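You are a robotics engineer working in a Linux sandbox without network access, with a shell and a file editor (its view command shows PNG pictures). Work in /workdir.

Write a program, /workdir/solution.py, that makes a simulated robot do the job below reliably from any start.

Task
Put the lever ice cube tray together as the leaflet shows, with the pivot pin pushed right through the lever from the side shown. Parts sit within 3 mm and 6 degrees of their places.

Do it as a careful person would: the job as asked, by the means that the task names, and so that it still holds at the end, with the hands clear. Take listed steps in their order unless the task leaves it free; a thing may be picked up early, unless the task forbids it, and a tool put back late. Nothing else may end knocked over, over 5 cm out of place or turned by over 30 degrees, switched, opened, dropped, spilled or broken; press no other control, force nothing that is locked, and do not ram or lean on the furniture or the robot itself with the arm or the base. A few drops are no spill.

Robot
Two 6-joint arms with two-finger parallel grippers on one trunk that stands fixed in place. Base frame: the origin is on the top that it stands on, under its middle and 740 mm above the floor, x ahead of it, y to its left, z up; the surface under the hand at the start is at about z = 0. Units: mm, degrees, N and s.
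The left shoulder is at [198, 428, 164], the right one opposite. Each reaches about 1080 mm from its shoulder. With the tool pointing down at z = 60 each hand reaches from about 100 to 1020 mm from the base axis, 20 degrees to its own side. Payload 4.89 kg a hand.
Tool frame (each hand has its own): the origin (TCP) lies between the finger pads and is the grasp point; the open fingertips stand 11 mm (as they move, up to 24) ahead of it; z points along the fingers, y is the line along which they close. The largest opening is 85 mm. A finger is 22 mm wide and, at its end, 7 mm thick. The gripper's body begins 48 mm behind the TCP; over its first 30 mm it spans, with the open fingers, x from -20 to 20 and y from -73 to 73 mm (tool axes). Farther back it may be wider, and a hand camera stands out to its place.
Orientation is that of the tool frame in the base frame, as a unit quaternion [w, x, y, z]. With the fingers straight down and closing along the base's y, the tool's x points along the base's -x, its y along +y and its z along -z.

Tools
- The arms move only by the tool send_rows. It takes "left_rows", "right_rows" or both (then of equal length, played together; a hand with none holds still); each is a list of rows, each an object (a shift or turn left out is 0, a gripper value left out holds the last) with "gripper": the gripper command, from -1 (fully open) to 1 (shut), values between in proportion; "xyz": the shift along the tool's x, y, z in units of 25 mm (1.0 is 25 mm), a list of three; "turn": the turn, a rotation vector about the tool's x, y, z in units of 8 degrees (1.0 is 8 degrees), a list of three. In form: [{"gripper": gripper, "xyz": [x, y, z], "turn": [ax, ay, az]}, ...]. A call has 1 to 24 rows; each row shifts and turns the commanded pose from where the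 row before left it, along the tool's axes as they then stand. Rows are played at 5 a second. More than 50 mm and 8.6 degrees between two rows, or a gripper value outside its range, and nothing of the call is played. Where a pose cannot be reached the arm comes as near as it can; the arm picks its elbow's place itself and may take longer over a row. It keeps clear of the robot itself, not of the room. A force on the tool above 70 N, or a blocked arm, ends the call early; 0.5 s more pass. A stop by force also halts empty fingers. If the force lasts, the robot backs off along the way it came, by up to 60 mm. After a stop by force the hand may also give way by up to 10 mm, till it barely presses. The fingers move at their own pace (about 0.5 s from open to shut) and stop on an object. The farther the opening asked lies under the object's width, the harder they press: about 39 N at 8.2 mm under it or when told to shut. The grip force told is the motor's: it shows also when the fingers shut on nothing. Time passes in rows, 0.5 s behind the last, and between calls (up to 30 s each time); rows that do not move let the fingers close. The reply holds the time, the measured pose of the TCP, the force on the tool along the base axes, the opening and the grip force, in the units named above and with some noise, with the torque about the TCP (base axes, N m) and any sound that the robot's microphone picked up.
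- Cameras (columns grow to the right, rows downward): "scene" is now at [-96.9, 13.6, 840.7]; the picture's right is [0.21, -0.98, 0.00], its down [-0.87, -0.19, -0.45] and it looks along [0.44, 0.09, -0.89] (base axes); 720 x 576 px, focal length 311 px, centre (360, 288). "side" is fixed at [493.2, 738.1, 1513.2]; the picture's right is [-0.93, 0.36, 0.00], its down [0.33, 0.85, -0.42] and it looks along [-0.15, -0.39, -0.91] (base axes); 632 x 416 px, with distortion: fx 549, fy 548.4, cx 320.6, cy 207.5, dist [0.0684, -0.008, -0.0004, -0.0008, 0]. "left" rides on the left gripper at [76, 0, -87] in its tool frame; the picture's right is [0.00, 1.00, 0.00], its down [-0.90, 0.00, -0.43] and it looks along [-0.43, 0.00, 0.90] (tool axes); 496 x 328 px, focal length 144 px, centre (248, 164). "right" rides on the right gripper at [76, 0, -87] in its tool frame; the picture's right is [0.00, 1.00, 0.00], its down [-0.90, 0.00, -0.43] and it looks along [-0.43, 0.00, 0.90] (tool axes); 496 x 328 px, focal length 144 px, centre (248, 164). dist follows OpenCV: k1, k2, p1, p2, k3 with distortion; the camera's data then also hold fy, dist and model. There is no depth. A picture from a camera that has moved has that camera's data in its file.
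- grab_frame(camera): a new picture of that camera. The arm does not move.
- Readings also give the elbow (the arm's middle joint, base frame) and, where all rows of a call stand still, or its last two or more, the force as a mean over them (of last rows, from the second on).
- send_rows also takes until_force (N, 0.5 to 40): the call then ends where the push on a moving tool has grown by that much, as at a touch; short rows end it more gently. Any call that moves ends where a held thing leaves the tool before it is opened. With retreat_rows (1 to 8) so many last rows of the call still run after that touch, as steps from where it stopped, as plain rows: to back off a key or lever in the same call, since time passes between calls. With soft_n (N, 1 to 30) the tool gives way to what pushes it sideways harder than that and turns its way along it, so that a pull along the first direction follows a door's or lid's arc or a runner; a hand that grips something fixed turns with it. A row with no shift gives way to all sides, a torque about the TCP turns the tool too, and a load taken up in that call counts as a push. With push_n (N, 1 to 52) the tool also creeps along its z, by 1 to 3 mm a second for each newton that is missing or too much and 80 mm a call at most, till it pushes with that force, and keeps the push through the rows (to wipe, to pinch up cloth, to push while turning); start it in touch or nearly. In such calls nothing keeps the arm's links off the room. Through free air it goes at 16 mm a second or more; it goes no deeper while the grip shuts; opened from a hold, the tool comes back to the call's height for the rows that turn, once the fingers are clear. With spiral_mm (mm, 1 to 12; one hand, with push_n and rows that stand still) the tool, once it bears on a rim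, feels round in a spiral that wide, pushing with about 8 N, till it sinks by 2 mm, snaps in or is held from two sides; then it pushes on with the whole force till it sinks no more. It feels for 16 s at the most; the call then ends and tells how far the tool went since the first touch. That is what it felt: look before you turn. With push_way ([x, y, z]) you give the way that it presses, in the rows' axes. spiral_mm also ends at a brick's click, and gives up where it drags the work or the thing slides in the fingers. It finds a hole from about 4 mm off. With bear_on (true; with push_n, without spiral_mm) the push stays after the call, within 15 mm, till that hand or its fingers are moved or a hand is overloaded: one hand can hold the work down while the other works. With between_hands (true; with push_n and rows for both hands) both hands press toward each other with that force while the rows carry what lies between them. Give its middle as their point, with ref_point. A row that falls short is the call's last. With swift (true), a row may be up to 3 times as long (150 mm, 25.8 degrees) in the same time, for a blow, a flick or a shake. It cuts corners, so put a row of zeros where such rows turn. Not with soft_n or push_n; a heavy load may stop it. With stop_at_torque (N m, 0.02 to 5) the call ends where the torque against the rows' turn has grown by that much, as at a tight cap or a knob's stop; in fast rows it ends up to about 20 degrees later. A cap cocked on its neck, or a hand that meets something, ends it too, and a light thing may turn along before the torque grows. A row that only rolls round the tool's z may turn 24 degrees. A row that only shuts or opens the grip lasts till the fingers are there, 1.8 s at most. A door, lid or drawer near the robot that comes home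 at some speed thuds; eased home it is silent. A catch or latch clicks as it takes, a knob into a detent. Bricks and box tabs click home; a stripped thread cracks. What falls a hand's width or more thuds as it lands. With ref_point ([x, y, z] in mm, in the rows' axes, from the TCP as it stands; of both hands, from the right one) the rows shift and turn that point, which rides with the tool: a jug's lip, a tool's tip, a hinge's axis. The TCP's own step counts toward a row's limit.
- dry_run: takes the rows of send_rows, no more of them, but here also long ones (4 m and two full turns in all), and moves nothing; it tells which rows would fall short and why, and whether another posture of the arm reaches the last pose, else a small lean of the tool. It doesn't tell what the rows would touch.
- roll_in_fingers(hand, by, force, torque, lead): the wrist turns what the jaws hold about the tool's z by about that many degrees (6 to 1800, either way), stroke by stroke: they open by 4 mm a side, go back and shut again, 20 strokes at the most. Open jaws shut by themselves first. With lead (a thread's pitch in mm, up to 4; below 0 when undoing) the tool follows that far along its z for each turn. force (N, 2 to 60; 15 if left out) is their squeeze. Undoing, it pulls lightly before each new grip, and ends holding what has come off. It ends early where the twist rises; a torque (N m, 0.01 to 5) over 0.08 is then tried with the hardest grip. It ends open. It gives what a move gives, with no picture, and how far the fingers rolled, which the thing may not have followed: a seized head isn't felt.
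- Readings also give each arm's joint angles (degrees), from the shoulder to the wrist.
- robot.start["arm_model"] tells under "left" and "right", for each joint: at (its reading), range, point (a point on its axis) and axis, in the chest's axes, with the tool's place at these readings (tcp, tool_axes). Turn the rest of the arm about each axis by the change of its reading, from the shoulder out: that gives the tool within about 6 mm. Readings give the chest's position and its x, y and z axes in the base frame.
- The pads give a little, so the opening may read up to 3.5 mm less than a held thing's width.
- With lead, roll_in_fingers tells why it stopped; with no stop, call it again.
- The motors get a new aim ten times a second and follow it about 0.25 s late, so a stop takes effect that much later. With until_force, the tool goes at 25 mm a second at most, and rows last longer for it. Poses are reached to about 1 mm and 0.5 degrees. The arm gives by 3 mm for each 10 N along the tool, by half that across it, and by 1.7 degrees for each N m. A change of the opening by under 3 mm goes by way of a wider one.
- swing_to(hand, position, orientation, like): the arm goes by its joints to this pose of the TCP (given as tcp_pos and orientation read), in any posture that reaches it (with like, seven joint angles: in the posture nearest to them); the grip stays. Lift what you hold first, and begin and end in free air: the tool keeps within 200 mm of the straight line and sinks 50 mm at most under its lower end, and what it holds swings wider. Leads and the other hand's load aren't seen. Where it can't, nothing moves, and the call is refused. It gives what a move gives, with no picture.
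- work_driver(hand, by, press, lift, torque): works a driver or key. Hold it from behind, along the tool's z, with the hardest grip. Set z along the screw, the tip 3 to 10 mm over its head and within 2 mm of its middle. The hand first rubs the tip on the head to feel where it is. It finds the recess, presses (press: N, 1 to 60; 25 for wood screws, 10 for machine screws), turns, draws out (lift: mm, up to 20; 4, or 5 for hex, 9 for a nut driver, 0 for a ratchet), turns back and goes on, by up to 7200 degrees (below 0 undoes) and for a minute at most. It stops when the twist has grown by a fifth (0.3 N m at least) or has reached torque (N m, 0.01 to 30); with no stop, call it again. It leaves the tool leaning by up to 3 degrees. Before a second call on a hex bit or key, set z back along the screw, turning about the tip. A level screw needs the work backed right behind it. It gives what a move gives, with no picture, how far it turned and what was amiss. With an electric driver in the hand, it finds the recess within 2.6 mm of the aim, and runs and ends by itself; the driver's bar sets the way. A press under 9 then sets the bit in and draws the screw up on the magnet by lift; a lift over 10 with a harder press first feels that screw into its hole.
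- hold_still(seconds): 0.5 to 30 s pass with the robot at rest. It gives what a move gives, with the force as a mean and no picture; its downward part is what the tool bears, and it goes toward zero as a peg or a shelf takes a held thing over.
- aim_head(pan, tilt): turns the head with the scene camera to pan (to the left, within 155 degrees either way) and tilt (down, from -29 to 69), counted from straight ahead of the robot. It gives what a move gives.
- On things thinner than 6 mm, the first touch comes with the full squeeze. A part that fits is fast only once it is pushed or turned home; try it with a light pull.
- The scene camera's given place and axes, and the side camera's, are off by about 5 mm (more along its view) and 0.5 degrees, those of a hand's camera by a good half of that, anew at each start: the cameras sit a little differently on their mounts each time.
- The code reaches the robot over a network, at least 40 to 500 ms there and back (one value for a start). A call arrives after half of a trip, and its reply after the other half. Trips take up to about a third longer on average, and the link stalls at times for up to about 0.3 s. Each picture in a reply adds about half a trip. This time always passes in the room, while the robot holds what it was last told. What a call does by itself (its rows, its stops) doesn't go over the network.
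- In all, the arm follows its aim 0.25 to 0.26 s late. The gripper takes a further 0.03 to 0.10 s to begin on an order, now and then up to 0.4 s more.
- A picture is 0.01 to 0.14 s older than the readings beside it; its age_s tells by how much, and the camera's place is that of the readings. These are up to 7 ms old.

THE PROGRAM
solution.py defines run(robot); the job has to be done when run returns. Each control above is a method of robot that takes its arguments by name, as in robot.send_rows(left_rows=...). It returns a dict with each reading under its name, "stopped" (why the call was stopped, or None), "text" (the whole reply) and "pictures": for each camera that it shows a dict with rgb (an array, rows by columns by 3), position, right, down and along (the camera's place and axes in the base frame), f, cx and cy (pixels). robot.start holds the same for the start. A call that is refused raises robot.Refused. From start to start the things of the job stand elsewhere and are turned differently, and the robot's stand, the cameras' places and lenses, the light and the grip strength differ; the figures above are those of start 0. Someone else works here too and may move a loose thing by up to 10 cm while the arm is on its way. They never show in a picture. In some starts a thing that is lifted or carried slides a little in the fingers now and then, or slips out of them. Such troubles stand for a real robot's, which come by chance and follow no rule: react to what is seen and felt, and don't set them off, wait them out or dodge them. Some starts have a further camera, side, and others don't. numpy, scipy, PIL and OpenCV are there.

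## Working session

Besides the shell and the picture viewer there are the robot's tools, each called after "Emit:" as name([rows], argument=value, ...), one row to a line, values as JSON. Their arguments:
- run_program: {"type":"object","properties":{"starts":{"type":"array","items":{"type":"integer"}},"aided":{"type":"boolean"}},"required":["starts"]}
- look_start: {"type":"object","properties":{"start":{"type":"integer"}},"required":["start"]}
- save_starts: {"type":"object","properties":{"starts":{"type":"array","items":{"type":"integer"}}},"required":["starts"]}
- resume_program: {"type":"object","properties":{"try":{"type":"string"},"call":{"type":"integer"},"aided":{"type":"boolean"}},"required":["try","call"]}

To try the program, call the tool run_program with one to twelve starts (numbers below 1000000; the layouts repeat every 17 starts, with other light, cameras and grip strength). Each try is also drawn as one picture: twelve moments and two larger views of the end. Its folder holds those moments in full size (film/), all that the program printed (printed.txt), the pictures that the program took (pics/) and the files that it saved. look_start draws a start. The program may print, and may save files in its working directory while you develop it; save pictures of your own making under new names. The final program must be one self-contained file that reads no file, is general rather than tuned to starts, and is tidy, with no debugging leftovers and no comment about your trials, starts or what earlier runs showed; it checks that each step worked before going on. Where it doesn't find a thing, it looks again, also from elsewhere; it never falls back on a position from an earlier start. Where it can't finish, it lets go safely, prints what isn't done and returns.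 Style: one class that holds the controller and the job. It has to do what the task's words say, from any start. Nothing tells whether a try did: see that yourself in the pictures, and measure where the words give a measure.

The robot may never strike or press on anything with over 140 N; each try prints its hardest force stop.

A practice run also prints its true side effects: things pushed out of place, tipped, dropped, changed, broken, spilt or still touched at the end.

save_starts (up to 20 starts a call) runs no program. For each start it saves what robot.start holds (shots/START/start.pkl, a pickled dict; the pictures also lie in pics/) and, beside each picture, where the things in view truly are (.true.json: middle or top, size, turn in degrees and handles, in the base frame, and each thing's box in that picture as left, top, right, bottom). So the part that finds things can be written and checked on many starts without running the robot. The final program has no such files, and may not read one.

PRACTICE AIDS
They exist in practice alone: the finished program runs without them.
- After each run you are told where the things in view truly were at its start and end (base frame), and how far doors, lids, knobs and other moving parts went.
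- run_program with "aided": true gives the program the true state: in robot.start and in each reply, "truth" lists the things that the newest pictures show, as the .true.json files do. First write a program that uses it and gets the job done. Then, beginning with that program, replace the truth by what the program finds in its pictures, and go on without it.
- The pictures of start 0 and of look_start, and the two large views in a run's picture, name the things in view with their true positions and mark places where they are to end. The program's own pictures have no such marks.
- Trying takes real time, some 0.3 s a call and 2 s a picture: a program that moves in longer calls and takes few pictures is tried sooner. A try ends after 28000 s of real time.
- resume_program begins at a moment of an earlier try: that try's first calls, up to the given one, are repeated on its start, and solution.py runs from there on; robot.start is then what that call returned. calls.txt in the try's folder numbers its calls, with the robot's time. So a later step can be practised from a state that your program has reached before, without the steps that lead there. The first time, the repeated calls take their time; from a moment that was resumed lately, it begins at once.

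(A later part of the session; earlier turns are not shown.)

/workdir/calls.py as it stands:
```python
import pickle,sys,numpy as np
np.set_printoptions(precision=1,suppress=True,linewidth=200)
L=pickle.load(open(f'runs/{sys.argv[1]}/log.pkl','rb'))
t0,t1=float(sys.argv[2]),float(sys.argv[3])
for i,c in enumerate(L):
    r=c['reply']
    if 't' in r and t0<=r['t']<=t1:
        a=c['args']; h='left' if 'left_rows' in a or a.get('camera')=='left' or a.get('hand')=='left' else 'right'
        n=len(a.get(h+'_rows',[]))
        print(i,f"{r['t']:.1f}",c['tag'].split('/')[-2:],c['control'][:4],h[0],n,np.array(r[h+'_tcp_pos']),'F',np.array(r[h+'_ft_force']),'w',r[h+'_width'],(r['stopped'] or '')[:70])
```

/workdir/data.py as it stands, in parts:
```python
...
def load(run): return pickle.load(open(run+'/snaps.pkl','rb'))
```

Emit:
run_program(starts=[0,1,2,3,4,5,6,7,8,9,10,11], aided=true)

```text
start 0: the program ran to its end; ended at 473 s after 319 calls; force stops 0; side effects: none; picture: runs/015_start0/film.png
truly, at the start (base frame, mm): ice cube pan middle [280.0, 109.0, 19.0], turned 66.0 degrees; slotted spine middle [504.0, -207.0, 36.0], turned -117.0 degrees; divider middle [311.0, 530.0, 29.0], turned -59.0 degrees; divider middle [332.0, 494.0, 29.0], turned -59.0 degrees; divider middle [354.0, 458.0, 29.0], turned -59.0 degrees; divider middle [375.0, 422.0, 29.0], turned -59.0 degrees; divider middle [397.0, 386.0, 29.0], turned -59.0 degrees; divider middle [418.0, 350.0, 29.0], turned -59.0 degrees; link rail middle [282.0, -216.0, 18.0], turned -97.0 degrees; lever middle [143.0, -196.0, 10.0], turned 136.0 degrees; pivot pin middle [444.0, -24.0, 7.0], turned -107.0 degrees; leaflet middle [603.0, 229.0, 133.0], turned -93.0 degrees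; spine stand middle [504.0, -207.0, 8.0], turned -117.0 degrees; divider stand middle [364.0, 440.0, 9.0], turned -59.0 degrees; rail rest middle [282.0, -216.0, 6.0], turned -97.0 degrees
truly, at the end (base frame, mm): ice cube pan middle [279.0, 108.0, 19.0], turned 66.0 degrees; slotted spine middle [279.0, 108.0, 35.0], turned -114.0 degrees; divider middle [245.0, 30.0, 28.0], turned -114.0 degrees; divider middle [259.0, 61.0, 28.0], turned -114.0 degrees; divider middle [272.0, 92.0, 28.0], turned -114.0 degrees; divider middle [286.0, 124.0, 28.0], turned -114.0 degrees; divider middle [300.0, 155.0, 28.0], turned -114.0 degrees; divider middle [313.0, 186.0, 28.0], turned -114.0 degrees; link rail middle [280.0, 108.0, 42.0], turned -113.0 degrees; lever middle [273.0, 93.0, 57.0], turned -113.0 degrees; pivot pin middle [233.0, 10.0, 58.0], turned -115.0 degrees
['The tray is assembled.\n']

start 1: the program ran to its end; ended at 688 s after 467 calls; force stops 0; side effects: none; picture: runs/015_start1/film.png
truly, at the start (base frame, mm): ice cube pan middle [231.0, 40.0, 19.0], turned -49.0 degrees; slotted spine middle [435.0, -297.0, 36.0], turned -77.0 degrees; divider middle [282.0, 437.0, 29.0], turned -118.0 degrees; divider middle [263.0, 400.0, 29.0], turned -118.0 degrees; divider middle [243.0, 363.0, 29.0], turned -118.0 degrees; divider middle [224.0, 326.0, 29.0], turned -118.0 degrees; divider middle [204.0, 288.0, 29.0], turned -118.0 degrees; divider middle [185.0, 251.0, 29.0], turned -118.0 degrees; link rail middle [301.0, -212.0, 18.0], turned -77.0 degrees; lever middle [144.0, -189.0, 10.0], turned 134.0 degrees; pivot pin middle [451.0, 12.0, 7.0], turned -77.0 degrees; leaflet middle [595.0, -62.0, 133.0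], turned -90.0 degrees; rail rest middle [301.0, -212.0, 6.0], turned -77.0 degrees; spine stand middle [435.0, -297.0, 8.0], turned -77.0 degrees
truly, at the end (base frame, mm): ice cube pan middle [230.0, 39.0, 19.0], turned -48.0 degrees; slotted spine middle [230.0, 40.0, 35.0], turned -48.0 degrees; divider middle [287.0, -23.0, 28.0], turned 132.0 degrees; divider middle [264.0, 2.0, 28.0], turned 132.0 degrees; divider middle [241.0, 27.0, 28.0], turned 132.0 degrees; divider middle [219.0, 53.0, 28.0], turned 132.0 degrees; divider middle [196.0, 78.0, 28.0], turned 132.0 degrees; divider middle [173.0, 103.0, 28.0], turned 132.0 degrees; link rail middle [230.0, 40.0, 42.0], turned -48.0 degrees; lever middle [240.0, 29.0, 57.0], turned -47.0 degrees; pivot pin middle [300.0, -41.0, 58.0], turned -48.0 degrees
['The tray is assembled.\n']

start 2: the program ran to its end; ended at 488 s after 334 calls; force stops 0; side effects: none; picture: runs/015_start2/film.png
truly, at the start (base frame, mm): ice cube pan middle [218.0, -10.0, 19.0], turned 6.0 degrees; slotted spine middle [442.0, -345.0, 36.0], turned -91.0 degrees; divider middle [283.0, 439.0, 29.0], turned -88.0 degrees; divider middle [284.0, 397.0, 29.0], turned -88.0 degrees; divider middle [285.0, 355.0, 29.0], turned -88.0 degrees; divider middle [287.0, 313.0, 29.0], turned -88.0 degrees; divider middle [288.0, 271.0, 29.0], turned -88.0 degrees; divider middle [289.0, 229.0, 29.0], turned -88.0 degrees; link rail middle [350.0, -306.0, 18.0], turned -97.0 degrees; lever middle [106.0, -209.0, 10.0], turned -149.0 degrees; pivot pin middle [442.0, -25.0, 7.0], turned -73.0 degrees; leaflet middle [652.0, -95.0, 133.0], turned -75.0 degrees; divider stand middle [286.0, 334.0,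 9.0], turned -88.0 degrees; rail rest middle [350.0, -306.0, 6.0], turned -97.0 degrees; spine stand middle [442.0, -345.0, 8.0], turned -91.0 degrees
truly, at the end (base frame, mm): ice cube pan middle [219.0, -11.0, 19.0], turned 6.0 degrees; slotted spine middle [218.0, -10.0, 35.0], turned 6.0 degrees; divider middle [303.0, -1.0, 28.0], turned -174.0 degrees; divider middle [269.0, -5.0, 28.0], turned -174.0 degrees; divider middle [236.0, -8.0, 28.0], turned -173.0 degrees; divider middle [202.0, -12.0, 28.0], turned -174.0 degrees; divider middle [168.0, -16.0, 28.0], turned -174.0 degrees; divider middle [134.0, -20.0, 28.0], turned -174.0 degrees; link rail middle [219.0, -10.0, 42.0], turned 7.0 degrees; lever middle [235.0, -8.0, 57.0], turned 7.0 degrees; pivot pin middle [326.0, -1.0, 58.0], turned 7.0 degrees
['The tray is assembled.\n']

start 3: the program ran to its end; ended at 513 s after 350 calls; force stops 0; side effects: none; picture: runs/015_start3/film.png
truly, at the start (base frame, mm): ice cube pan middle [375.0, -15.0, 19.0], turned -169.0 degrees; slotted spine middle [469.0, -449.0, 36.0], turned -77.0 degrees; divider middle [360.0, 317.0, 29.0], turned -86.0 degrees; divider middle [363.0, 275.0, 29.0], turned -86.0 degrees; divider middle [366.0, 233.0, 29.0], turned -86.0 degrees; divider middle [369.0, 191.0, 29.0], turned -86.0 degrees; divider middle [372.0, 149.0, 29.0], turned -86.0 degrees; divider middle [375.0, 107.0, 29.0], turned -86.0 degrees; link rail middle [339.0, -429.0, 18.0], turned -114.0 degrees; lever middle [191.0, -496.0, 10.0], turned -101.0 degrees; pivot pin middle [414.0, -250.0, 7.0], turned -70.0 degrees; divider stand middle [367.0, 212.0, 9.0], turned -86.0 degrees; leaflet middle [657.0,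 -47.0, 133.0], turned -99.0 degrees
truly, at the end (base frame, mm): ice cube pan middle [375.0, -16.0, 19.0], turned -169.0 degrees; slotted spine middle [376.0, -15.0, 35.0], turned 11.0 degrees; divider middle [459.0, 1.0, 28.0], turned -169.0 degrees; divider middle [426.0, -6.0, 28.0], turned -169.0 degrees; divider middle [392.0, -12.0, 28.0], turned -169.0 degrees; divider middle [359.0, -19.0, 28.0], turned -169.0 degrees; divider middle [325.0, -26.0, 28.0], turned -169.0 degrees; divider middle [292.0, -32.0, 28.0], turned -169.0 degrees; link rail middle [375.0, -15.0, 42.0], turned 12.0 degrees; lever middle [391.0, -12.0, 57.0], turned 12.0 degrees; pivot pin middle [482.0, 2.0, 58.0], turned 11.0 degrees
['The tray is assembled.\n']

start 4: the program ran to its end; ended at 521 s after 367 calls; force stops 0; side effects: none; picture: runs/015_start4/film.png
truly, at the start (base frame, mm): ice cube pan middle [241.0, -33.0, 19.0], turned 107.0 degrees; slotted spine middle [467.0, -288.0, 36.0], turned -90.0 degrees; divider middle [312.0, 356.0, 29.0], turned -116.0 degrees; divider middle [293.0, 319.0, 29.0], turned -116.0 degrees; divider middle [275.0, 281.0, 29.0], turned -116.0 degrees; divider middle [256.0, 243.0, 29.0], turned -116.0 degrees; divider middle [237.0, 205.0, 29.0], turned -116.0 degrees; divider middle [219.0, 168.0, 29.0], turned -116.0 degrees; link rail middle [384.0, -313.0, 18.0], turned -88.0 degrees; lever middle [303.0, -335.0, 10.0], turned -81.0 degrees; pivot pin middle [286.0, -198.0, 7.0], turned -95.0 degrees; leaflet middle [662.0, -72.0, 133.0], turned -95.0 degrees; spine stand middle [467.0, -288.0, 8.0], turned -90.0 degrees; rail rest middle [384.0, -313.0, 6.0], turned -88.0 degrees; divider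 stand middle [265.0, 262.0, 9.0], turned -116.0 degrees
truly, at the end (base frame, mm): ice cube pan middle [253.0, -29.0, 19.0], turned 112.0 degrees; slotted spine middle [254.0, -28.0, 35.0], turned -68.0 degrees; divider middle [285.0, -108.0, 28.0], turned 111.0 degrees; divider middle [272.0, -76.0, 28.0], turned 112.0 degrees; divider middle [259.0, -44.0, 28.0], turned 112.0 degrees; divider middle [247.0, -13.0, 28.0], turned -68.0 degrees; divider middle [234.0, 19.0, 28.0], turned -68.0 degrees; divider middle [221.0, 50.0, 28.0], turned -68.0 degrees; link rail middle [253.0, -28.0, 42.0], turned -68.0 degrees; lever middle [261.0, -41.0, 57.0], turned -68.0 degrees; pivot pin middle [291.0, -129.0, 58.0], turned -70.0 degrees
['The tray is assembled.\n']

start 5: the program ran to its end; ended at 531 s after 359 calls; force stops 0; side effects: none; picture: runs/015_start5/film.png
truly, at the start (base frame, mm): ice cube pan middle [201.0, -99.0, 19.0], turned 29.0 degrees; slotted spine middle [493.0, -401.0, 36.0], turned -72.0 degrees; divider middle [266.0, 331.0, 29.0], turned -89.0 degrees; divider middle [267.0, 289.0, 29.0], turned -89.0 degrees; divider middle [267.0, 247.0, 29.0], turned -89.0 degrees; divider middle [268.0, 205.0, 29.0], turned -89.0 degrees; divider middle [268.0, 163.0, 29.0], turned -89.0 degrees; divider middle [269.0, 121.0, 29.0], turned -89.0 degrees; link rail middle [366.0, -326.0, 18.0], turned -65.0 degrees; lever middle [192.0, -307.0, 10.0], turned 157.0 degrees; pivot pin middle [479.0, -89.0, 7.0], turned -121.0 degrees; leaflet middle [665.0, 37.0, 133.0], turned -91.0 degrees; rail rest middle [366.0, -326.0, 6.0], turned -65.0 degrees; spine stand middle [493.0, -401.0, 8.0], turned -72.0 degrees
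truly, at the end (base frame, mm): ice cube pan middle [200.0, -98.0, 19.0], turned 29.0 degrees; slotted spine middle [200.0, -97.0, 35.0], turned 29.0 degrees; divider middle [275.0, -56.0, 28.0], turned -151.0 degrees; divider middle [245.0, -73.0, 28.0], turned -151.0 degrees; divider middle [215.0, -89.0, 28.0], turned -151.0 degrees; divider middle [185.0, -106.0, 28.0], turned -151.0 degrees; divider middle [156.0, -122.0, 28.0], turned -151.0 degrees; divider middle [126.0, -139.0, 28.0], turned -151.0 degrees; link rail middle [200.0, -97.0, 42.0], turned 29.0 degrees; lever middle [214.0, -89.0, 57.0], turned 29.0 degrees; pivot pin middle [297.0, -47.0, 58.0], turned 29.0 degrees
['The tray is assembled.\n']

start 6: the program ran to its end; ended at 518 s after 350 calls; force stops 0; side effects: none; picture: runs/015_start6/film.png
truly, at the start (base frame, mm): ice cube pan middle [275.0, 28.0, 19.0], turned 177.0 degrees; slotted spine middle [378.0, -330.0, 36.0], turned -81.0 degrees; divider middle [252.0, 399.0, 29.0], turned -59.0 degrees; divider middle [273.0, 363.0, 29.0], turned -59.0 degrees; divider middle [295.0, 327.0, 29.0], turned -59.0 degrees; divider middle [316.0, 291.0, 29.0], turned -59.0 degrees; divider middle [338.0, 255.0, 29.0], turned -59.0 degrees; divider middle [359.0, 219.0, 29.0], turned -59.0 degrees; link rail middle [279.0, -217.0, 18.0], turned -88.0 degrees; lever middle [72.0, -253.0, 10.0], turned -161.0 degrees; pivot pin middle [368.0, -77.0, 7.0], turned -54.0 degrees; leaflet middle [558.0, -58.0, 133.0], turned -80.0 degrees; divider stand middle [306.0, 309.0, 9.0], turned -59.0 degrees; rail rest middle [279.0, -217.0, 6.0], turned -88.0 degrees
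truly, at the end (base frame, mm): ice cube pan middle [275.0, 29.0, 19.0], turned 177.0 degrees; slotted spine middle [275.0, 29.0, 35.0], turned -3.0 degrees; divider middle [361.0, 24.0, 28.0], turned 177.0 degrees; divider middle [326.0, 26.0, 28.0], turned 177.0 degrees; divider middle [292.0, 28.0, 28.0], turned 177.0 degrees; divider middle [258.0, 30.0, 28.0], turned 177.0 degrees; divider middle [224.0, 31.0, 28.0], turned 177.0 degrees; divider middle [191.0, 33.0, 28.0], turned 177.0 degrees; link rail middle [276.0, 28.0, 42.0], turned -3.0 degrees; lever middle [291.0, 29.0, 57.0], turned -3.0 degrees; pivot pin middle [383.0, 21.0, 58.0], turned -4.0 degrees
['The tray is assembled.\n']

start 7: the program ran to its end; ended at 474 s after 317 calls; force stops 0; side effects: none; picture: runs/015_start7/film.png
truly, at the start (base frame, mm): ice cube pan middle [336.0, 40.0, 19.0], turned -13.0 degrees; slotted spine middle [366.0, -237.0, 36.0], turned -119.0 degrees; divider middle [288.0, 421.0, 29.0], turned -118.0 degrees; divider middle [269.0, 383.0, 29.0], turned -118.0 degrees; divider middle [249.0, 346.0, 29.0], turned -118.0 degrees; divider middle [230.0, 309.0, 29.0], turned -118.0 degrees; divider middle [210.0, 272.0, 29.0], turned -118.0 degrees; divider middle [191.0, 235.0, 29.0], turned -118.0 degrees; link rail middle [259.0, -309.0, 18.0], turned -88.0 degrees; lever middle [112.0, -233.0, 10.0], turned 40.0 degrees; pivot pin middle [338.0, -87.0, 7.0], turned -97.0 degrees; leaflet middle [645.0, 59.0, 133.0], turned -76.0 degrees; divider stand middle [240.0, 328.0, 9.0], turned -118.0 degrees; spine stand middle [366.0, -237.0, 8.0], turned -119.0 degrees
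truly, at the end (base frame, mm): ice cube pan middle [336.0, 40.0, 19.0], turned -13.0 degrees; slotted spine middle [335.0, 40.0, 35.0], turned -13.0 degrees; divider middle [418.0, 20.0, 28.0], turned 167.0 degrees; divider middle [385.0, 28.0, 28.0], turned 167.0 degrees; divider middle [352.0, 35.0, 28.0], turned 167.0 degrees; divider middle [319.0, 43.0, 28.0], turned 166.0 degrees; divider middle [286.0, 51.0, 28.0], turned 166.0 degrees; divider middle [253.0, 59.0, 28.0], turned 167.0 degrees; link rail middle [336.0, 40.0, 42.0], turned -13.0 degrees; lever middle [351.0, 37.0, 57.0], turned -13.0 degrees; pivot pin middle [439.0, 12.0, 58.0], turned -13.0 degrees
['The tray is assembled.\n']

start 8: the program ran to its end; ended at 481 s after 337 calls; force stops 0; side effects: none; picture: runs/015_start8/film.png
truly, at the start (base frame, mm): ice cube pan middle [267.0, -46.0, 19.0], turned -93.0 degrees; slotted spine middle [488.0, -332.0, 36.0], turned -113.0 degrees; divider middle [449.0, 394.0, 29.0], turned -110.0 degrees; divider middle [435.0, 355.0, 29.0], turned -110.0 degrees; divider middle [421.0, 315.0, 29.0], turned -110.0 degrees; divider middle [407.0, 276.0, 29.0], turned -110.0 degrees; divider middle [393.0, 236.0, 29.0], turned -110.0 degrees; divider middle [379.0, 196.0, 29.0], turned -110.0 degrees; link rail middle [381.0, -249.0, 18.0], turned -85.0 degrees; lever middle [226.0, -288.0, 10.0], turned 18.0 degrees; pivot pin middle [394.0, -71.0, 7.0], turned -66.0 degrees; leaflet middle [682.0, -76.0, 133.0], turned -82.0 degrees; divider stand middle [414.0, 295.0, 9.0], turned -110.0 degrees; rail rest middle [381.0, -249.0, 6.0], turned -85.0 degrees; spine stand middle [488.0, -332.0, 8.0], turned -113.0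 degrees
truly, at the end (base frame, mm): ice cube pan middle [264.0, -47.0, 19.0], turned -94.0 degrees; slotted spine middle [265.0, -47.0, 35.0], turned -94.0 degrees; divider middle [259.0, -132.0, 28.0], turned -94.0 degrees; divider middle [261.0, -98.0, 28.0], turned -94.0 degrees; divider middle [263.0, -64.0, 28.0], turned -94.0 degrees; divider middle [265.0, -30.0, 28.0], turned -94.0 degrees; divider middle [267.0, 4.0, 28.0], turned -94.0 degrees; divider middle [269.0, 38.0, 28.0], turned -94.0 degrees; link rail middle [263.0, -46.0, 42.0], turned -93.0 degrees; lever middle [263.0, -63.0, 57.0], turned -93.0 degrees; pivot pin middle [255.0, -154.0, 58.0], turned -95.0 degrees
['The tray is assembled.\n']

start 9: the program ran to its end; ended at 566 s after 384 calls; force stops 0; side effects: none; picture: runs/015_start9/film.png
truly, at the start (base frame, mm): ice cube pan middle [185.0, 119.0, 19.0], turned 71.0 degrees; slotted spine middle [424.0, -206.0, 36.0], turned -98.0 degrees; divider middle [433.0, 450.0, 29.0], turned -113.0 degrees; divider middle [417.0, 411.0, 29.0], turned -113.0 degrees; divider middle [400.0, 372.0, 29.0], turned -113.0 degrees; divider middle [384.0, 334.0, 29.0], turned -113.0 degrees; divider middle [367.0, 295.0, 29.0], turned -113.0 degrees; divider middle [350.0, 257.0, 29.0], turned -113.0 degrees; link rail middle [339.0, -102.0, 18.0], turned -82.0 degrees; lever middle [164.0, -235.0, 10.0], turned -104.0 degrees; pivot pin middle [384.0, 84.0, 7.0], turned -83.0 degrees; leaflet middle [648.0, 89.0, 133.0], turned -83.0 degrees; rail rest middle [339.0, -102.0, 6.0], turned -82.0 degrees; spine stand middle [424.0, -206.0, 8.0], turned -98.0 degrees
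truly, at the end (base frame, mm): ice cube pan middle [185.0, 116.0, 19.0], turned 72.0 degrees; slotted spine middle [184.0, 116.0, 35.0], turned 72.0 degrees; divider middle [211.0, 196.0, 28.0], turned -108.0 degrees; divider middle [200.0, 164.0, 28.0], turned -108.0 degrees; divider middle [190.0, 132.0, 28.0], turned -108.0 degrees; divider middle [179.0, 100.0, 28.0], turned -108.0 degrees; divider middle [168.0, 67.0, 28.0], turned -109.0 degrees; divider middle [158.0, 35.0, 28.0], turned -108.0 degrees; link rail middle [183.0, 116.0, 42.0], turned -108.0 degrees; lever middle [188.0, 131.0, 57.0], turned 72.0 degrees; pivot pin middle [220.0, 217.0, 58.0], turned 71.0 degrees
['The tray is assembled.\n']

start 10: the program ran to its end; ended at 490 s after 315 calls; force stops 0; side effects: none; picture: runs/015_start10/film.png
truly, at the start (base frame, mm): ice cube pan middle [171.0, 146.0, 19.0], turned -174.0 degrees; slotted spine middle [404.0, -266.0, 36.0], turned -65.0 degrees; divider middle [390.0, 505.0, 29.0], turned -119.0 degrees; divider middle [370.0, 468.0, 29.0], turned -119.0 degrees; divider middle [349.0, 431.0, 29.0], turned -119.0 degrees; divider middle [329.0, 395.0, 29.0], turned -119.0 degrees; divider middle [308.0, 358.0, 29.0], turned -119.0 degrees; divider middle [288.0, 321.0, 29.0], turned -119.0 degrees; link rail middle [240.0, -194.0, 18.0], turned -72.0 degrees; lever middle [120.0, -164.0, 10.0], turned -94.0 degrees; pivot pin middle [391.0, -25.0, 7.0], turned -93.0 degrees; leaflet middle [653.0, 151.0, 133.0], turned -107.0 degrees; rail rest middle [240.0, -194.0, 6.0], turned -72.0 degrees; spine stand middle [404.0, -266.0, 8.0], turned -65.0 degrees
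truly, at the end (base frame, mm): ice cube pan middle [173.0, 145.0, 19.0], turned -173.0 degrees; slotted spine middle [172.0, 145.0, 35.0], turned 7.0 degrees; divider middle [223.0, 151.0, 28.0], turned -173.0 degrees; divider middle [189.0, 147.0, 28.0], turned -173.0 degrees; divider middle [156.0, 143.0, 28.0], turned -173.0 degrees; divider middle [339.0, 414.0, 18.0], turned -120.0 degrees; divider middle [122.0, 139.0, 28.0], turned -173.0 degrees; divider middle [88.0, 135.0, 28.0], turned -173.0 degrees; link rail middle [240.0, -194.0, 18.0], turned -72.0 degrees; lever middle [120.0, -164.0, 10.0], turned -94.0 degrees; pivot pin middle [391.0, -25.0, 7.0], turned -93.0 degrees
["Not done: dividers, link rail, lever, pivot pin (the divider doesn't go into its place).\n"]

start 11: the program ran to its end; ended at 483 s after 281 calls; force stops 0; side effects: none; picture: runs/015_start11/film.png
truly, at the start (base frame, mm): ice cube pan middle [196.0, -126.0, 19.0], turned -72.0 degrees; slotted spine middle [486.0, -425.0, 36.0], turned -94.0 degrees; divider middle [452.0, 298.0, 29.0], turned -119.0 degrees; divider middle [432.0, 261.0, 29.0], turned -119.0 degrees; divider middle [412.0, 224.0, 29.0], turned -119.0 degrees; divider middle [391.0, 188.0, 29.0], turned -119.0 degrees; divider middle [371.0, 151.0, 29.0], turned -119.0 degrees; divider middle [351.0, 114.0, 29.0], turned -119.0 degrees; link rail middle [384.0, -355.0, 18.0], turned -101.0 degrees; lever middle [260.0, -394.0, 10.0], turned -74.0 degrees; pivot pin middle [457.0, -126.0, 7.0], turned -89.0 degrees; leaflet middle [670.0, -233.0, 133.0], turned -103.0 degrees; divider stand middle [402.0, 206.0, 9.0], turned -119.0 degrees; spine stand middle [486.0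, -425.0, 8.0], turned -94.0 degrees; rail rest middle [384.0, -355.0, 6.0], turned -101.0 degrees
truly, at the end (base frame, mm): ice cube pan middle [195.0, -126.0, 19.0], turned -72.0 degrees; slotted spine middle [194.0, -125.0, 35.0], turned 108.0 degrees; divider middle [179.0, -77.0, 28.0], turned 108.0 degrees; divider middle [189.0, -109.0, 28.0], turned 108.0 degrees; divider middle [419.0, 239.0, 18.0], turned 66.0 degrees; divider middle [199.0, -142.0, 28.0], turned 108.0 degrees; divider middle [210.0, -174.0, 28.0], turned -72.0 degrees; divider middle [221.0, -206.0, 28.0], turned -72.0 degrees; link rail middle [384.0, -355.0, 18.0], turned -101.0 degrees; lever middle [260.0, -394.0, 10.0], turned -74.0 degrees; pivot pin middle [457.0, -126.0, 7.0], turned -89.0 degrees
["Not done: dividers, link rail, lever, pivot pin (the divider doesn't go into its place).\n"]
```

```bash
cd /workdir; for s in 10 11; do echo == $s; grep -v -E "align pan 0.[89]|^ *[0-9]+ +search|feel -?0\.[0-9]|True" runs/015_start$s/log.txt | cut -c1-170 | head -40; done; for s in 0 1 2 3 4 5 6 7 8 9; do echo == $s; grep -E "STOP|False|INHAND|missing|put_back|FAIL|approach" runs/015_start$s/log.txt | cut -c1-150 | head -20; done
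```

```text
== 10
  33  seek ['leaflet', 'pan', 'spine stand', 'divider stand', 'rail', 'lever', 'pin']
  39     align pan 0.47 err [2.1 4.4 0. ] 0.7 tilt 0 #4
  60    fit cal 0.50 5 err [6.8 0.  0. ] 2.1 tilt 0
  62     align pan 0.47 err [2.4 4.3 0. ] 0.7 tilt 0 #10
  82    fit cal 0.90 5 err [-0.2  0.1  0. ] 0.3 tilt 0
  87    align spine 0.90 err [-0.3  0.2  0.3] 0.2 tilt 0 #16
 125    go FAIL right [ 72.1 135.  101.8] -174
 125    go FAIL right [ 72.1 135.  101.8] 6
 125    go FAIL right [ 66.  134.4 103.8] -174
 160     align pan 0.45 err [-3.3 -1.6  0. ] 0.7 tilt 0 #18
 180    fit cal 0.91 5 err [-0.3  0.1  0. ] 0.5 tilt 0
 185    align divider 0.94 err [ 0.1 -0.1  0.3] -0.2 tilt 0 #24
 223    align divider 0.94 err [ 0.8 -0.1  0.3] -0.2 tilt 0 #26
 260    align divider 0.95 err [ 0.6 -0.3  0.3] -0.2 tilt 0 #28
 273   pick left divider False grip [ 0.2 -0.  50.7] x [ 1. -0. -0.] w 26.8
 278    align divider 0.38 err [  4.  -22.4 -10.7] -3.1 tilt 68 #29
 278   locate divider False
 278   missing divider
 290    align divider 0.82 err [0.2 0.6 0.3] -0.1 tilt 6 #30
 328    align divider 0.95 err [ 0.7 -0.3  0.3] -0.0 tilt 0 #32
 364    align divider 0.93 err [0.4 0.  0.3] 0.1 tilt 0 #34
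 417  seek ['divider stand']
 429    align divider 0.59 err [   3.5 -106.1  -11.7] 1.4 tilt 90 #40
 429   locate divider False
 429   missing divider
 432    align divider 0.60 err [  2.6 -63.8 -11.7] 1.3 tilt 90 #41
 432   locate divider False
 432   missing divider
 434    align divider 0.50 err [  6.1 -24.4 -11.7] 1.2 tilt 90 #42
 434   locate divider False
 434   missing divider
 438    align divider 0.50 err [  3.4  20.2 -11.7] 1.3 tilt 90 #43
 438   locate divider False
 438   missing divider
 439    align divider 0.59 err [  0.1  62.1 -11.7] 1.4 tilt 90 #44
 439   locate divider False
 439   missing divider
 441    align divider 0.60 err [  1.2 103.7 -11.7] 1.4 tilt 90 #45
 470    seek ['divider stand']
 472   pick left divider False grip [-20.9  -0.   44.2] x [ 1. -0. -0.] w 26.9
== 11
  34  seek ['leaflet', 'pan', 'spine stand', 'divider stand', 'rail', 'lever', 'pin']
  41     align pan 0.49 err [-1.8  4.7  0. ] 0.3 tilt 0 #4
  65    fit cal 0.93 5 err [-0.4 -0.2  0. ] -0.1 tilt 0
  70    align spine 0.92 err [-0.5 -0.4  0.3] 0.4 tilt 0 #10
 140     align pan 0.53 err [ 5.2 -0.4  0. ] -0.3 tilt 0 #12
 163    fit cal 0.89 5 err [-0.6 -0.1  0. ] -0.1 tilt 0
 167    align divider 0.93 err [0.5 0.1 0.3] 0.2 tilt 0 #18
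 205    align divider 0.96 err [0.7 0.3 0.3] 0.2 tilt 0 #20
 246    align divider 0.93 err [-1.5  0.2  0.3] 0.2 tilt 0 #22
 287    align divider 0.96 err [-0.7  0.1  0.3] 0.2 tilt 0 #24
 300   pick left divider False grip [ 0.2  0.  50.4] x [-1.  0. -0.] w 26.6
 302    align divider 0.56 err [ -6.5  24.6 -11.7] 0.1 tilt 90 #25
 302   locate divider False
 302   missing divider
 304    align divider 0.84 err [-0.8  1.   0.3] 0.4 tilt 6 #26
 345    align divider 0.96 err [-1.6  0.4  0.3] -0.4 tilt 0 #28
 361      INHAND divider [-1.7 -0.1 -5. ] tilt 0
 407  seek ['divider stand']
 423    align divider 0.59 err [  8.8 138.3 -11.7] -4.4 tilt 90 #34
 423   locate divider False
 423   missing divider
 425    align divider 0.56 err [  3.8  95.6 -11.7] -4.2 tilt 90 #35
 425   locate divider False
 425   missing divider
 428    align divider 0.59 err [  2.1  54.2 -11.7] -4.3 tilt 90 #36
 428   locate divider False
 428   missing divider
 430    align divider 0.47 err [ -1.4  24.3 -11.7] -4.8 tilt 90 #37
 430   locate divider False
 430   missing divider
 433    align divider 0.59 err [ -2.2 -29.9 -11.7] -4.3 tilt 90 #38
 433   locate divider False
 433   missing divider
 435    align divider 0.58 err [ -7.9 -71.7 -11.7] -4.3 tilt 90 #39
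 435   locate divider False
 461    seek ['divider stand']
 461   missing divider
 476    align divider 0.58 err [  9.5 138.  -11.7] -4.1 tilt 90 #44
 476   locate divider False
 476   missing divider
== 0
 434     go FAIL right [515.3 -31.6  78.4] -9
 452   approach True [-32.   0.]
== 1
 128    go FAIL left [215.1  54.1 157.6] 131
 128    go FAIL left [215.1  54.1 207.6] 131
 473  seated lever False
 486      INHAND lever [-1.8  0.2  0.3] tilt 1
 505  seated lever False
 515      INHAND lever [1.5 0.5 0.3] tilt 0
 533  seated lever False
 559  seated lever False
 568      INHAND lever [1.2 0.2 1.5] tilt 5
 584  seated lever False
 594      INHAND lever [ 1.5 -0.1 -7.6] tilt 0
 611  seated lever False
 641     go FAIL right [521.6  20.1  78.4] 5
 664   approach True [-32.   0.]
== 2
 467   approach True [-32.   0.]
== 3
 409     go FAIL right [ 185.7 -527.   102.4] -101
 409     go FAIL right [ 117.6 -477.6  102.4] 169
 417   go FAIL right [ 176.  -573.1   59. ] -101
 417   go FAIL right [ 176.  -573.1   99. ] -101
 417   go FAIL right [ 183.1 -537.    59. ] -101
 417   go FAIL right [ 183.1 -537.    99. ] -101
 436      go FAIL right [401.1 -10.5 157.7] 11
 489   approach True [-32.   0.]
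== 4
 429  seated lever False
 459   go FAIL right [ 281.2 -197.5   55. ] -6
 478   approach True [-32.   0.]
== 5
 127    go FAIL left [165.5 -32.2 157.7] 119
 127    go FAIL left [165.5 -32.2 207.7] 119
 439   go FAIL right [ 231.4 -323.5   59. ] -23
 439   go FAIL right [ 231.4 -323.5   99. ] -23
 509   approach True [-32.   0.]
== 6
 425     go FAIL right [ 138.2 -227.3  102.4] 19
 429     go FAIL right [ 106.1 -241.8  102.3] 19
 468     go FAIL right [423.6 -34.1  78.4] 37
 468     go FAIL right [323.2 -13.5  78.4] 127
 494   approach True [-32.   0.]
 518   go FAIL right [ 260. -790.  320.] -60
== 7
 452   approach True [-32.   0.]
== 8
 463   approach True [-32.   0.]
== 9
 217   approach True [-1.5  0. ]
 458  seated lever False
 500  seated lever False
 547   approach True [-32.   0.]
```

View /workdir/runs/015_start10/film.png

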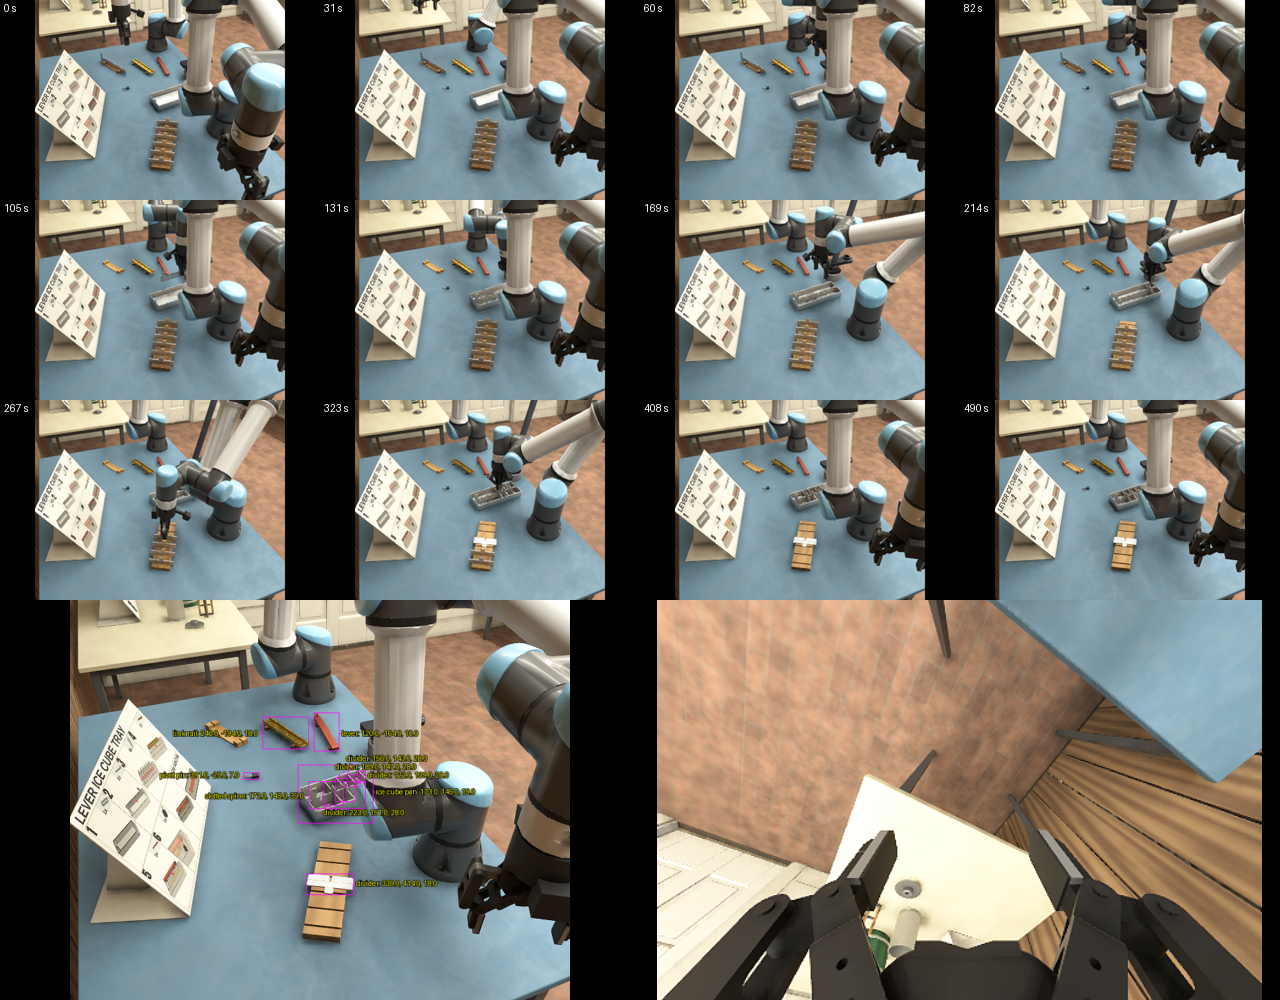

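```bash
cd /workdir && python calls.py 015_start10 260 279; python calls.py 015_start11 288 303; python - <<'E'
import pickle,glob
for run in sorted(glob.glob('/workdir/runs/01[2345]_*')):
    try: L=pickle.load(open(run+'/log.pkl','rb'))
    except Exception: continue
    for c in L:
        r=c['reply'] if isinstance(c,dict) else None
        if r and r.get('stopped') and 'changed' not in r['stopped']: print(run[-11:],r.get('t'),c.get('tag'),r['stopped'][:110])
E
sed -n '/INHAND\|lever/p' runs/015_start1/log.txt | cut -c1-150 | tail -42
```

```text
121 260.5 ['inspect', 'go'] send l 11 [382.9 365.4 118.5] F [0.1 0.1 0.5] w 85.0 
123 262.4 ['take', 'go'] send l 3 [330.  393.8  91.6] F [ 0.5 -0.2 -0.4] w 26.7 
124 263.8 ['pick', 'settle'] send l 4 [326.6 394.9  94.3] F [-0.4 -0.1 -0.3] w 26.7 
125 265.2 ['pick', 'settle'] send l 4 [329.8 394.3  93.1] F [-0.6  1.  -0.4] w 26.7 
126 267.4 ['take', 'pick'] send l 8 [328.8 393.9  56. ] F [ 0.1  0.7 -0.5] w 26.7 
127 268.5 ['take', 'pick'] send l 1 [328.9 394.   56. ] F [-0.1  0.9 -0.3] w 2.3 
128 270.7 ['take', 'pick'] send l 8 [326.8 393.3 122.5] F [ 0.  -0.6 -0.3] w 0.4 
129 271.7 ['take', 'pick'] send l 1 [326.9 393.3 122.5] F [ 0.1  0.  -0.2] w 26.8 
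130 272.7 ['take', 'pick'] send l 2 [326.9 393.3 122.5] F [-0.7  0.5 -0.8] w 26.8 
131 278.0 ['inspect', 'go'] send l 3 [381.5 366.2 116.6] F [-0.2 -0.5 -0.3] w 85.4 
124 289.3 ['take', 'go'] send l 3 [411.7 224.4  93. ] F [ 0.1 -0.4 -0.4] w 26.6 
125 291.0 ['pick', 'settle'] send l 4 [411.9 226.1  93.9] F [0.2 0.5 0.1] w 26.6 
126 293.4 ['take', 'pick'] send l 8 [411.1 225.   55.6] F [ 0.   0.5 -0.2] w 26.6 
127 294.7 ['take', 'pick'] send l 1 [411.  225.   55.7] F [ 1.2 -0.7 -0.2] w 2.7 
128 297.2 ['take', 'pick'] send l 8 [410.7 225.9 121.9] F [0.2 0.1 0. ] w 0.0 
129 298.4 ['take', 'pick'] send l 1 [410.7 225.9 121.8] F [-0.2  0.   0. ] w 26.6 
130 299.6 ['take', 'pick'] send l 2 [410.7 225.9 121.8] F [ 0.2 -0.3 -0.1] w 26.6 
131 301.6 ['inspect', 'go'] send l 3 [361.1 252.8 116.6] F [-0.1  0.2  0.1] w 85.1 
013_start18 166.2 divider lift stopped in row 7 (left hand): the held thing left the tool; the commanded pose is now the measured one
013_start29 117.2 divider lift stopped in row 7 (left hand): the held thing left the tool; the commanded pose is now the measured one
013_start29 178.2 divider lift stopped in row 7 (left hand): the held thing left the tool; the commanded pose is now the measured one
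  35   search lever 0.54 err [ 0.8 -3.5  0. ] -0.2 tilt 0
  35  seek ['leaflet', 'pan', 'spine stand', 'divider stand', 'rail', 'lever', 'pin']
 438    align lever 0.61 err [ 0.3 -0.7  0. ] -0.3 tilt 0 #31
 449   pick right lever True grip [ 1.2  0.  28. ] x [-1.   0.   0.2] w 21.9
 463  lower_in lever True off [-0.2  0.5  0.1] F [-0.2  0.  -1.5] w 21.9
 473    align lever 0.60 err [ 1.5 -0.3 -0. ] 0.5 tilt 0 #33
 473   offset_in_tray lever (array([1.9, 0.3]), np.float64(0.0))
 473  seated lever False
 485   pick right lever True grip [-3.   0.  25.1] x [-1.  0. -0.] w 22.0
 486      INHAND lever [-1.8  0.2  0.3] tilt 1
 496  lower_in lever True off [-0.9  0.1  0. ] F [-0.2  0.4 -0.3] w 22.0
 505    align lever 0.62 err [-1.5 -0.5 -0. ] -0.3 tilt 0 #35
 505   offset_in_tray lever (array([-2.1,  0.2]), np.float64(0.2))
 505  seated lever False
 514   pick right lever True grip [-4.1  0.  25.4] x [-1.  0. -0.] w 22.0
 515      INHAND lever [1.5 0.5 0.3] tilt 0
 524  lower_in lever True off [-0.  -0.4 -7.5] F [0.3 0.7 0.1] w 22.0
 533  seated lever False
 542   pick right lever True grip [-5.4  0.  26.1] x [-1.  0. -0.] w 22.0
 551  lower_in lever True off [ 0.3  0.7 -7.9] F [-0.1 -1.1  0.5] w 22.0
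 559  seated lever False
 567   pick right lever True grip [-4.3  0.  25.9] x [-1.  0. -0.] w 21.8
 568      INHAND lever [1.2 0.2 1.5] tilt 5
 576  lower_in lever True off [-0.1  0.1 -8. ] F [-0.5 -0.5  0.6] w 21.8
 584  seated lever False
 593   pick right lever True grip [-4.2  0.  25.4] x [-1.  0. -0.] w 22.0
 594      INHAND lever [ 1.5 -0.1 -7.6] tilt 0
 602  lower_in lever True off [-0.1  0.5 -7.8] F [-0.2 -0.6 -0.1] w 22.0
 611    align lever 0.67 err [ 1.1 -0.5 -0. ] 0.3 tilt 0 #40
 611   offset_in_tray lever (array([2. , 0.3]), np.float64(-0.2))
 611  seated lever False
 620   pick right lever True grip [-3.8  0.  26.3] x [-1.  0. -0.] w 22.2
 631  lower_in lever True off [-0.  -0.3  0.2] F [ 0.8 -0.1 -0.5] w 22.2
 641    align lever 0.63 err [-0.2 -0.  -0. ] 0.4 tilt 0 #42
 641   offset_in_tray lever (array([-0.9, -0.9]), np.float64(-0.1))
 641  seated lever True
```

```bash
cd /workdir && tail -32 runs/015_start4/log.txt | cut -c1-150; echo; grep -A22 "align lever" runs/015_start9/log.txt | cut -c1-150 | head -36; grep -h "offset_in_tray pin\|push_in" runs/015_*/log.txt; grep -h "cpu" runs/015_*/log.txt | tr '\n' ' '
```

```text
 438     search pan 0.49 err [55.  -0.1  0. ] -2.0 tilt 0
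 438     align pan 0.84 err [0.3 0.1 0. ] -0.5 tilt 0 #35
 447  lower_in lever True off [-0.1  0.4 -0.1] F [ 0.  -0.1 -0.4] w 21.9
 454   feel -0.0
 455    align pan 0.89 err [-0. -0.  0.] -0.5 tilt 0 #36
 455    align lever 0.63 err [-0.2 -0.1 -0. ] -0.4 tilt 0 #36
 455   offset_in_tray lever (array([-1.2, -0.3]), np.float64(0.1))
 455  seated lever True
 459    align pin 0.65 err [-0.3  0.   0. ] -0.8 tilt 90 #37
 459   go FAIL right [ 281.2 -197.5   55. ] -6
 472   pick right pin True grip [-0.9  0.  26.9] x [-0.8  0.   0.6] w 14.5
 475     align pan 0.90 err [ 0.5 -0.3  0. ] -0.4 tilt 0 #38
 478   approach True [-32.   0.]
 481    align pan 0.87 err [-0.6 -0.6  0. ] -0.5 tilt 0 #39
 481   pivot_place [ 272.3 -137.4    0. ]
 484    align pan 0.83 err [-0.3 -0.6  0. ] -0.4 tilt 0 #40
 484   pivot_place [ 272.3 -137.1    0. ]
 486    align pan 0.75 err [-1.2 -0.7  0. ] -0.2 tilt 0 #41
 486   pivot_place [ 273.1 -136.9    0. ]
 488  push_in pin True off [-0.5 -0.5 -1.5] F [ 1.8 -1.1 -0.8] w 14.5
 492    align pan 0.88 err [ 0.3 -0.2  0. ] -0.2 tilt 0 #42
 492    align pin 0.62 err [-0.1  0.5  2.5] 1.2 tilt 95 #42
 492   offset_in_tray pin (array([-4.4,  0.1]), np.float64(1.4))
 504    align pan 0.88 err [0.1 0.1 0. ] 0.2 tilt 0 #43
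 504    align pin 0.62 err [-0.4  0.7  2.5] 1.6 tilt 95 #43
 504   offset_in_tray pin (array([-3.8,  0.1]), np.float64(0.4))
 515    align pan 0.92 err [-0.2 -0.4  0. ] -0.3 tilt 0 #44
 515    align pin 0.60 err [-0.5  0.1  2.5] -0.1 tilt 95 #44
 515   offset_in_tray pin (array([0.4, 0.2]), np.float64(-1.8))
 515  seated pin True
The tray is assembled.
 521  cpu 26.313836466

 422    align lever 0.58 err [0.  0.8 0. ] -1.0 tilt 0 #33
 437   pick right lever True grip [-8.5  0.  27.3] x [-1.   0.  -0.2] w 21.9
 443     search pan 0.51 err [-57.9  -3.6   0. ] 0.2 tilt 0
 443     align pan 0.86 err [-0.3 -0.4  0. ] 0.1 tilt 0 #34
 450  lower_in lever True off [-0.6  0.6 -8.1] F [-0.3 -1.4 -0.1] w 21.9
 458   feel 8.0
 458  seated lever False
 482   pick left lever True grip [-2.8 -0.  25.8] x [ 1. -0. -0.] w 22.1
 484     search pan 0.57 err [29.6  0.5  0. ] -0.7 tilt 0
 484     align pan 0.83 err [-0.   0.1  0. ] 0.3 tilt 0 #35
 490  lower_in lever True off [-0.  -1.3 -8. ] F [-1.1  0.2 -0.6] w 22.1
 500   feel 8.0
 500  seated lever False
 508   pick left lever True grip [-4.1  0.  25.8] x [ 1. -0. -0.] w 21.9
 509     search pan 0.58 err [2.3 0.8 0. ] -0.7 tilt 0
 509     align pan 0.84 err [-0.4 -0.3  0. ] 0.4 tilt 0 #36
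 517  lower_in lever True off [ 0.3  0.9 -0.2] F [ 1.8 -0.1 -0.9] w 21.9
 525   feel 0.1
 526    align pan 0.90 err [-0.2 -0.2  0. ] 0.3 tilt 0 #37
 526    align lever 0.63 err [-0.9  0.9 -0. ] 0.2 tilt 0 #37
 526   offset_in_tray lever (array([-1. , -0.1]), np.float64(-0.2))
 526  seated lever True
 529    align pin 0.69 err [-0.  -0.2  0. ] 0.6 tilt 90 #38
 539   pick left pin True grip [-16.6   0.   25.4] x [ 1. -0. -0.] w 15.3
 544     align pan 0.93 err [-0.7 -0.2  0. ] 0.3 tilt 0 #39
 547   approach True [-32.   0.]
 550    align pan 0.85 err [-0.1 -0.3  0. ] 0.4 tilt 0 #40
 550   pivot_place [219.6 218.7   0. ]
 553    align pan 0.76 err [-0.1 -0.1  0. ] 0.3 tilt 0 #41
 553   pivot_place [219.5 218.7   0. ]
 555    align pan 0.77 err [0.3 0.1 0. ] 0.4 tilt 0 #42
 555   pivot_place [219.3 218.2   0. ]
 557  push_in pin True off [ 2.7  0.3 -0.1] F [-1.7 -0.2 -0.2] w 15.3
 561    align pan 0.89 err [-0.5  0.9  0. ] -0.4 tilt 0 #43
 561    align pin 0.77 err [ 0.2 -0.   3.5] 1.0 tilt 96 #43
 561   offset_in_tray pin (array([ 1. , -0.5]), np.float64(0.4))
 462  push_in pin True off [ 1.   0.6 -0.4] F [ 0.4 -0.4  0.6] w 14.9
 466   offset_in_tray pin (array([ 0.5, -0.5]), np.float64(-1.7))
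 676  push_in pin True off [-2.4 -0.1  0.6] F [ 0.8 -0.2  0.3] w 15.0
 680   offset_in_tray pin (array([ 1. , -0.4]), np.float64(2.0))
 476  push_in pin True off [-2.2 -0.3  0.9] F [ 1.   0.5 -0.2] w 14.8
 480   offset_in_tray pin (array([ 0.6, -0.8]), np.float64(3.3))
 499  push_in pin True off [-0.3 -0.2 -0.2] F [ 0.3  1.3 -0.5] w 15.2
 503   offset_in_tray pin (array([-1.1,  0. ]), np.float64(-0.2))
 488  push_in pin True off [-0.5 -0.5 -1.5] F [ 1.8 -1.1 -0.8] w 14.5
 492   offset_in_tray pin (array([-4.4,  0.1]), np.float64(1.4))
 504   offset_in_tray pin (array([-3.8,  0.1]), np.float64(0.4))
 515   offset_in_tray pin (array([0.4, 0.2]), np.float64(-1.8))
 519  push_in pin True off [-1.  -1.  -0.1] F [-0.6  1.1  0.7] w 14.8
 523   offset_in_tray pin (array([ 0.4, -1.3]), np.float64(-0.6))
 504  push_in pin True off [-2.3 -0.3  0.1] F [ 1.2 -0.3  0.3] w 14.8
 508   offset_in_tray pin (array([0.4, 0.3]), np.float64(-1.3))
 462  push_in pin True off [-2.1  0.5 -0.3] F [ 0.9  0.6 -0.2] w 14.8
 466   offset_in_tray pin (array([0.3, 0.5]), np.float64(0.4))
 472  push_in pin True off [-1.9  0.6  0.4] F [ 0.3 -0.  -0.3] w 15.3
 476   offset_in_tray pin (array([1.4, 0.1]), np.float64(-0.5))
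 557  push_in pin True off [ 2.7  0.3 -0.1] F [-1.7 -0.2 -0.2] w 15.3
 561   offset_in_tray pin (array([ 1. , -0.5]), np.float64(0.4))
 473  cpu 27.254897302  688  cpu 37.50289204  490  cpu 47.593190528  482  cpu 15.958831714  488  cpu 25.168333735  512  cpu 31.667318877  521  cpu 26.313836466  531  cpu 24.040510458  518  cpu 29.675232798  474  cpu 28.008268154  481  cpu 24.219052569  566  cpu 29.848778149 
```

```bash
cd /workdir && python - <<'E'
import pickle,glob
for run in sorted(glob.glob('/workdir/runs/015_*')):
    S=pickle.load(open(run+'/snaps.pkl','rb'))
    s=S[-1]
    P=[t for t in s['truth'] if t['name'] in('pivot pin',)]
    Lv=[t for t in s['truth'] if t['name'] in('lever',)]
    if P and Lv: print(run[-8:],P[0] if run.endswith('t0') else {k:P[0][k] for k in ('centre','yaw','tilt','foot_top_z','size')},Lv[0]['yaw'],Lv[0]['tilt'])
E
ls runs/015_start0 runs/015_start0/film; cat runs/015_start0/printed.txt | head
```

```text
5_start0 {'name': 'pivot pin', 'centre': [233.0, 10.0, 58.0], 'size': [15.0, 15.0, 40.0], 'yaw': -115.0, 'tilt': 96, 'foot_top_z': [47.0, 69.0]} -113.0 0
5_start1 {'centre': [300.0, -41.0, 58.0], 'yaw': -48.0, 'tilt': 95, 'foot_top_z': [49.0, 67.0], 'size': [15.0, 15.0, 40.0]} -47.0 0
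_start10 {'centre': [391.0, -25.0, 7.0], 'yaw': -93.0, 'tilt': 90, 'foot_top_z': [0.0, 15.0], 'size': [15.0, 15.0, 40.0]} -94.0 0
_start11 {'centre': [457.0, -126.0, 7.0], 'yaw': -89.0, 'tilt': 90, 'foot_top_z': [0.0, 15.0], 'size': [15.0, 15.0, 40.0]} -74.0 0
5_start2 {'centre': [326.0, -1.0, 58.0], 'yaw': 7.0, 'tilt': 95, 'foot_top_z': [49.0, 67.0], 'size': [15.0, 15.0, 40.0]} 7.0 0
5_start3 {'centre': [482.0, 2.0, 58.0], 'yaw': 11.0, 'tilt': 95, 'foot_top_z': [48.0, 68.0], 'size': [15.0, 15.0, 40.0]} 12.0 0
5_start4 {'centre': [291.0, -129.0, 58.0], 'yaw': -70.0, 'tilt': 95, 'foot_top_z': [48.0, 67.0], 'size': [15.0, 15.0, 40.0]} -68.0 0
5_start5 {'centre': [297.0, -47.0, 58.0], 'yaw': 29.0, 'tilt': 95, 'foot_top_z': [48.0, 67.0], 'size': [15.0, 15.0, 40.0]} 29.0 0
5_start6 {'centre': [383.0, 21.0, 58.0], 'yaw': -4.0, 'tilt': 96, 'foot_top_z': [47.0, 69.0], 'size': [15.0, 15.0, 40.0]} -3.0 0
5_start7 {'centre': [439.0, 12.0, 58.0], 'yaw': -13.0, 'tilt': 95, 'foot_top_z': [48.0, 67.0], 'size': [15.0, 15.0, 40.0]} -13.0 0
5_start8 {'centre': [255.0, -154.0, 58.0], 'yaw': -95.0, 'tilt': 96, 'foot_top_z': [47.0, 69.0], 'size': [15.0, 15.0, 40.0]} -93.0 0
5_start9 {'centre': [220.0, 217.0, 58.0], 'yaw': 71.0, 'tilt': 96, 'foot_top_z': [47.0, 69.0], 'size': [15.0, 15.0, 40.0]} 72.0 0
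runs/015_start0:
calls.txt
film
film.png
log.pkl
log.txt
pics
printed.txt
snaps.pkl
solution.py

runs/015_start0/film:
00_0s.png
01_32s.png
02_61s.png
03_79s.png
04_103s.png
05_135s.png
06_168s.png
07_213s.png
08_265s.png
09_314s.png
10_393s.png
11_473s.png
['The tray is assembled.\n']
```

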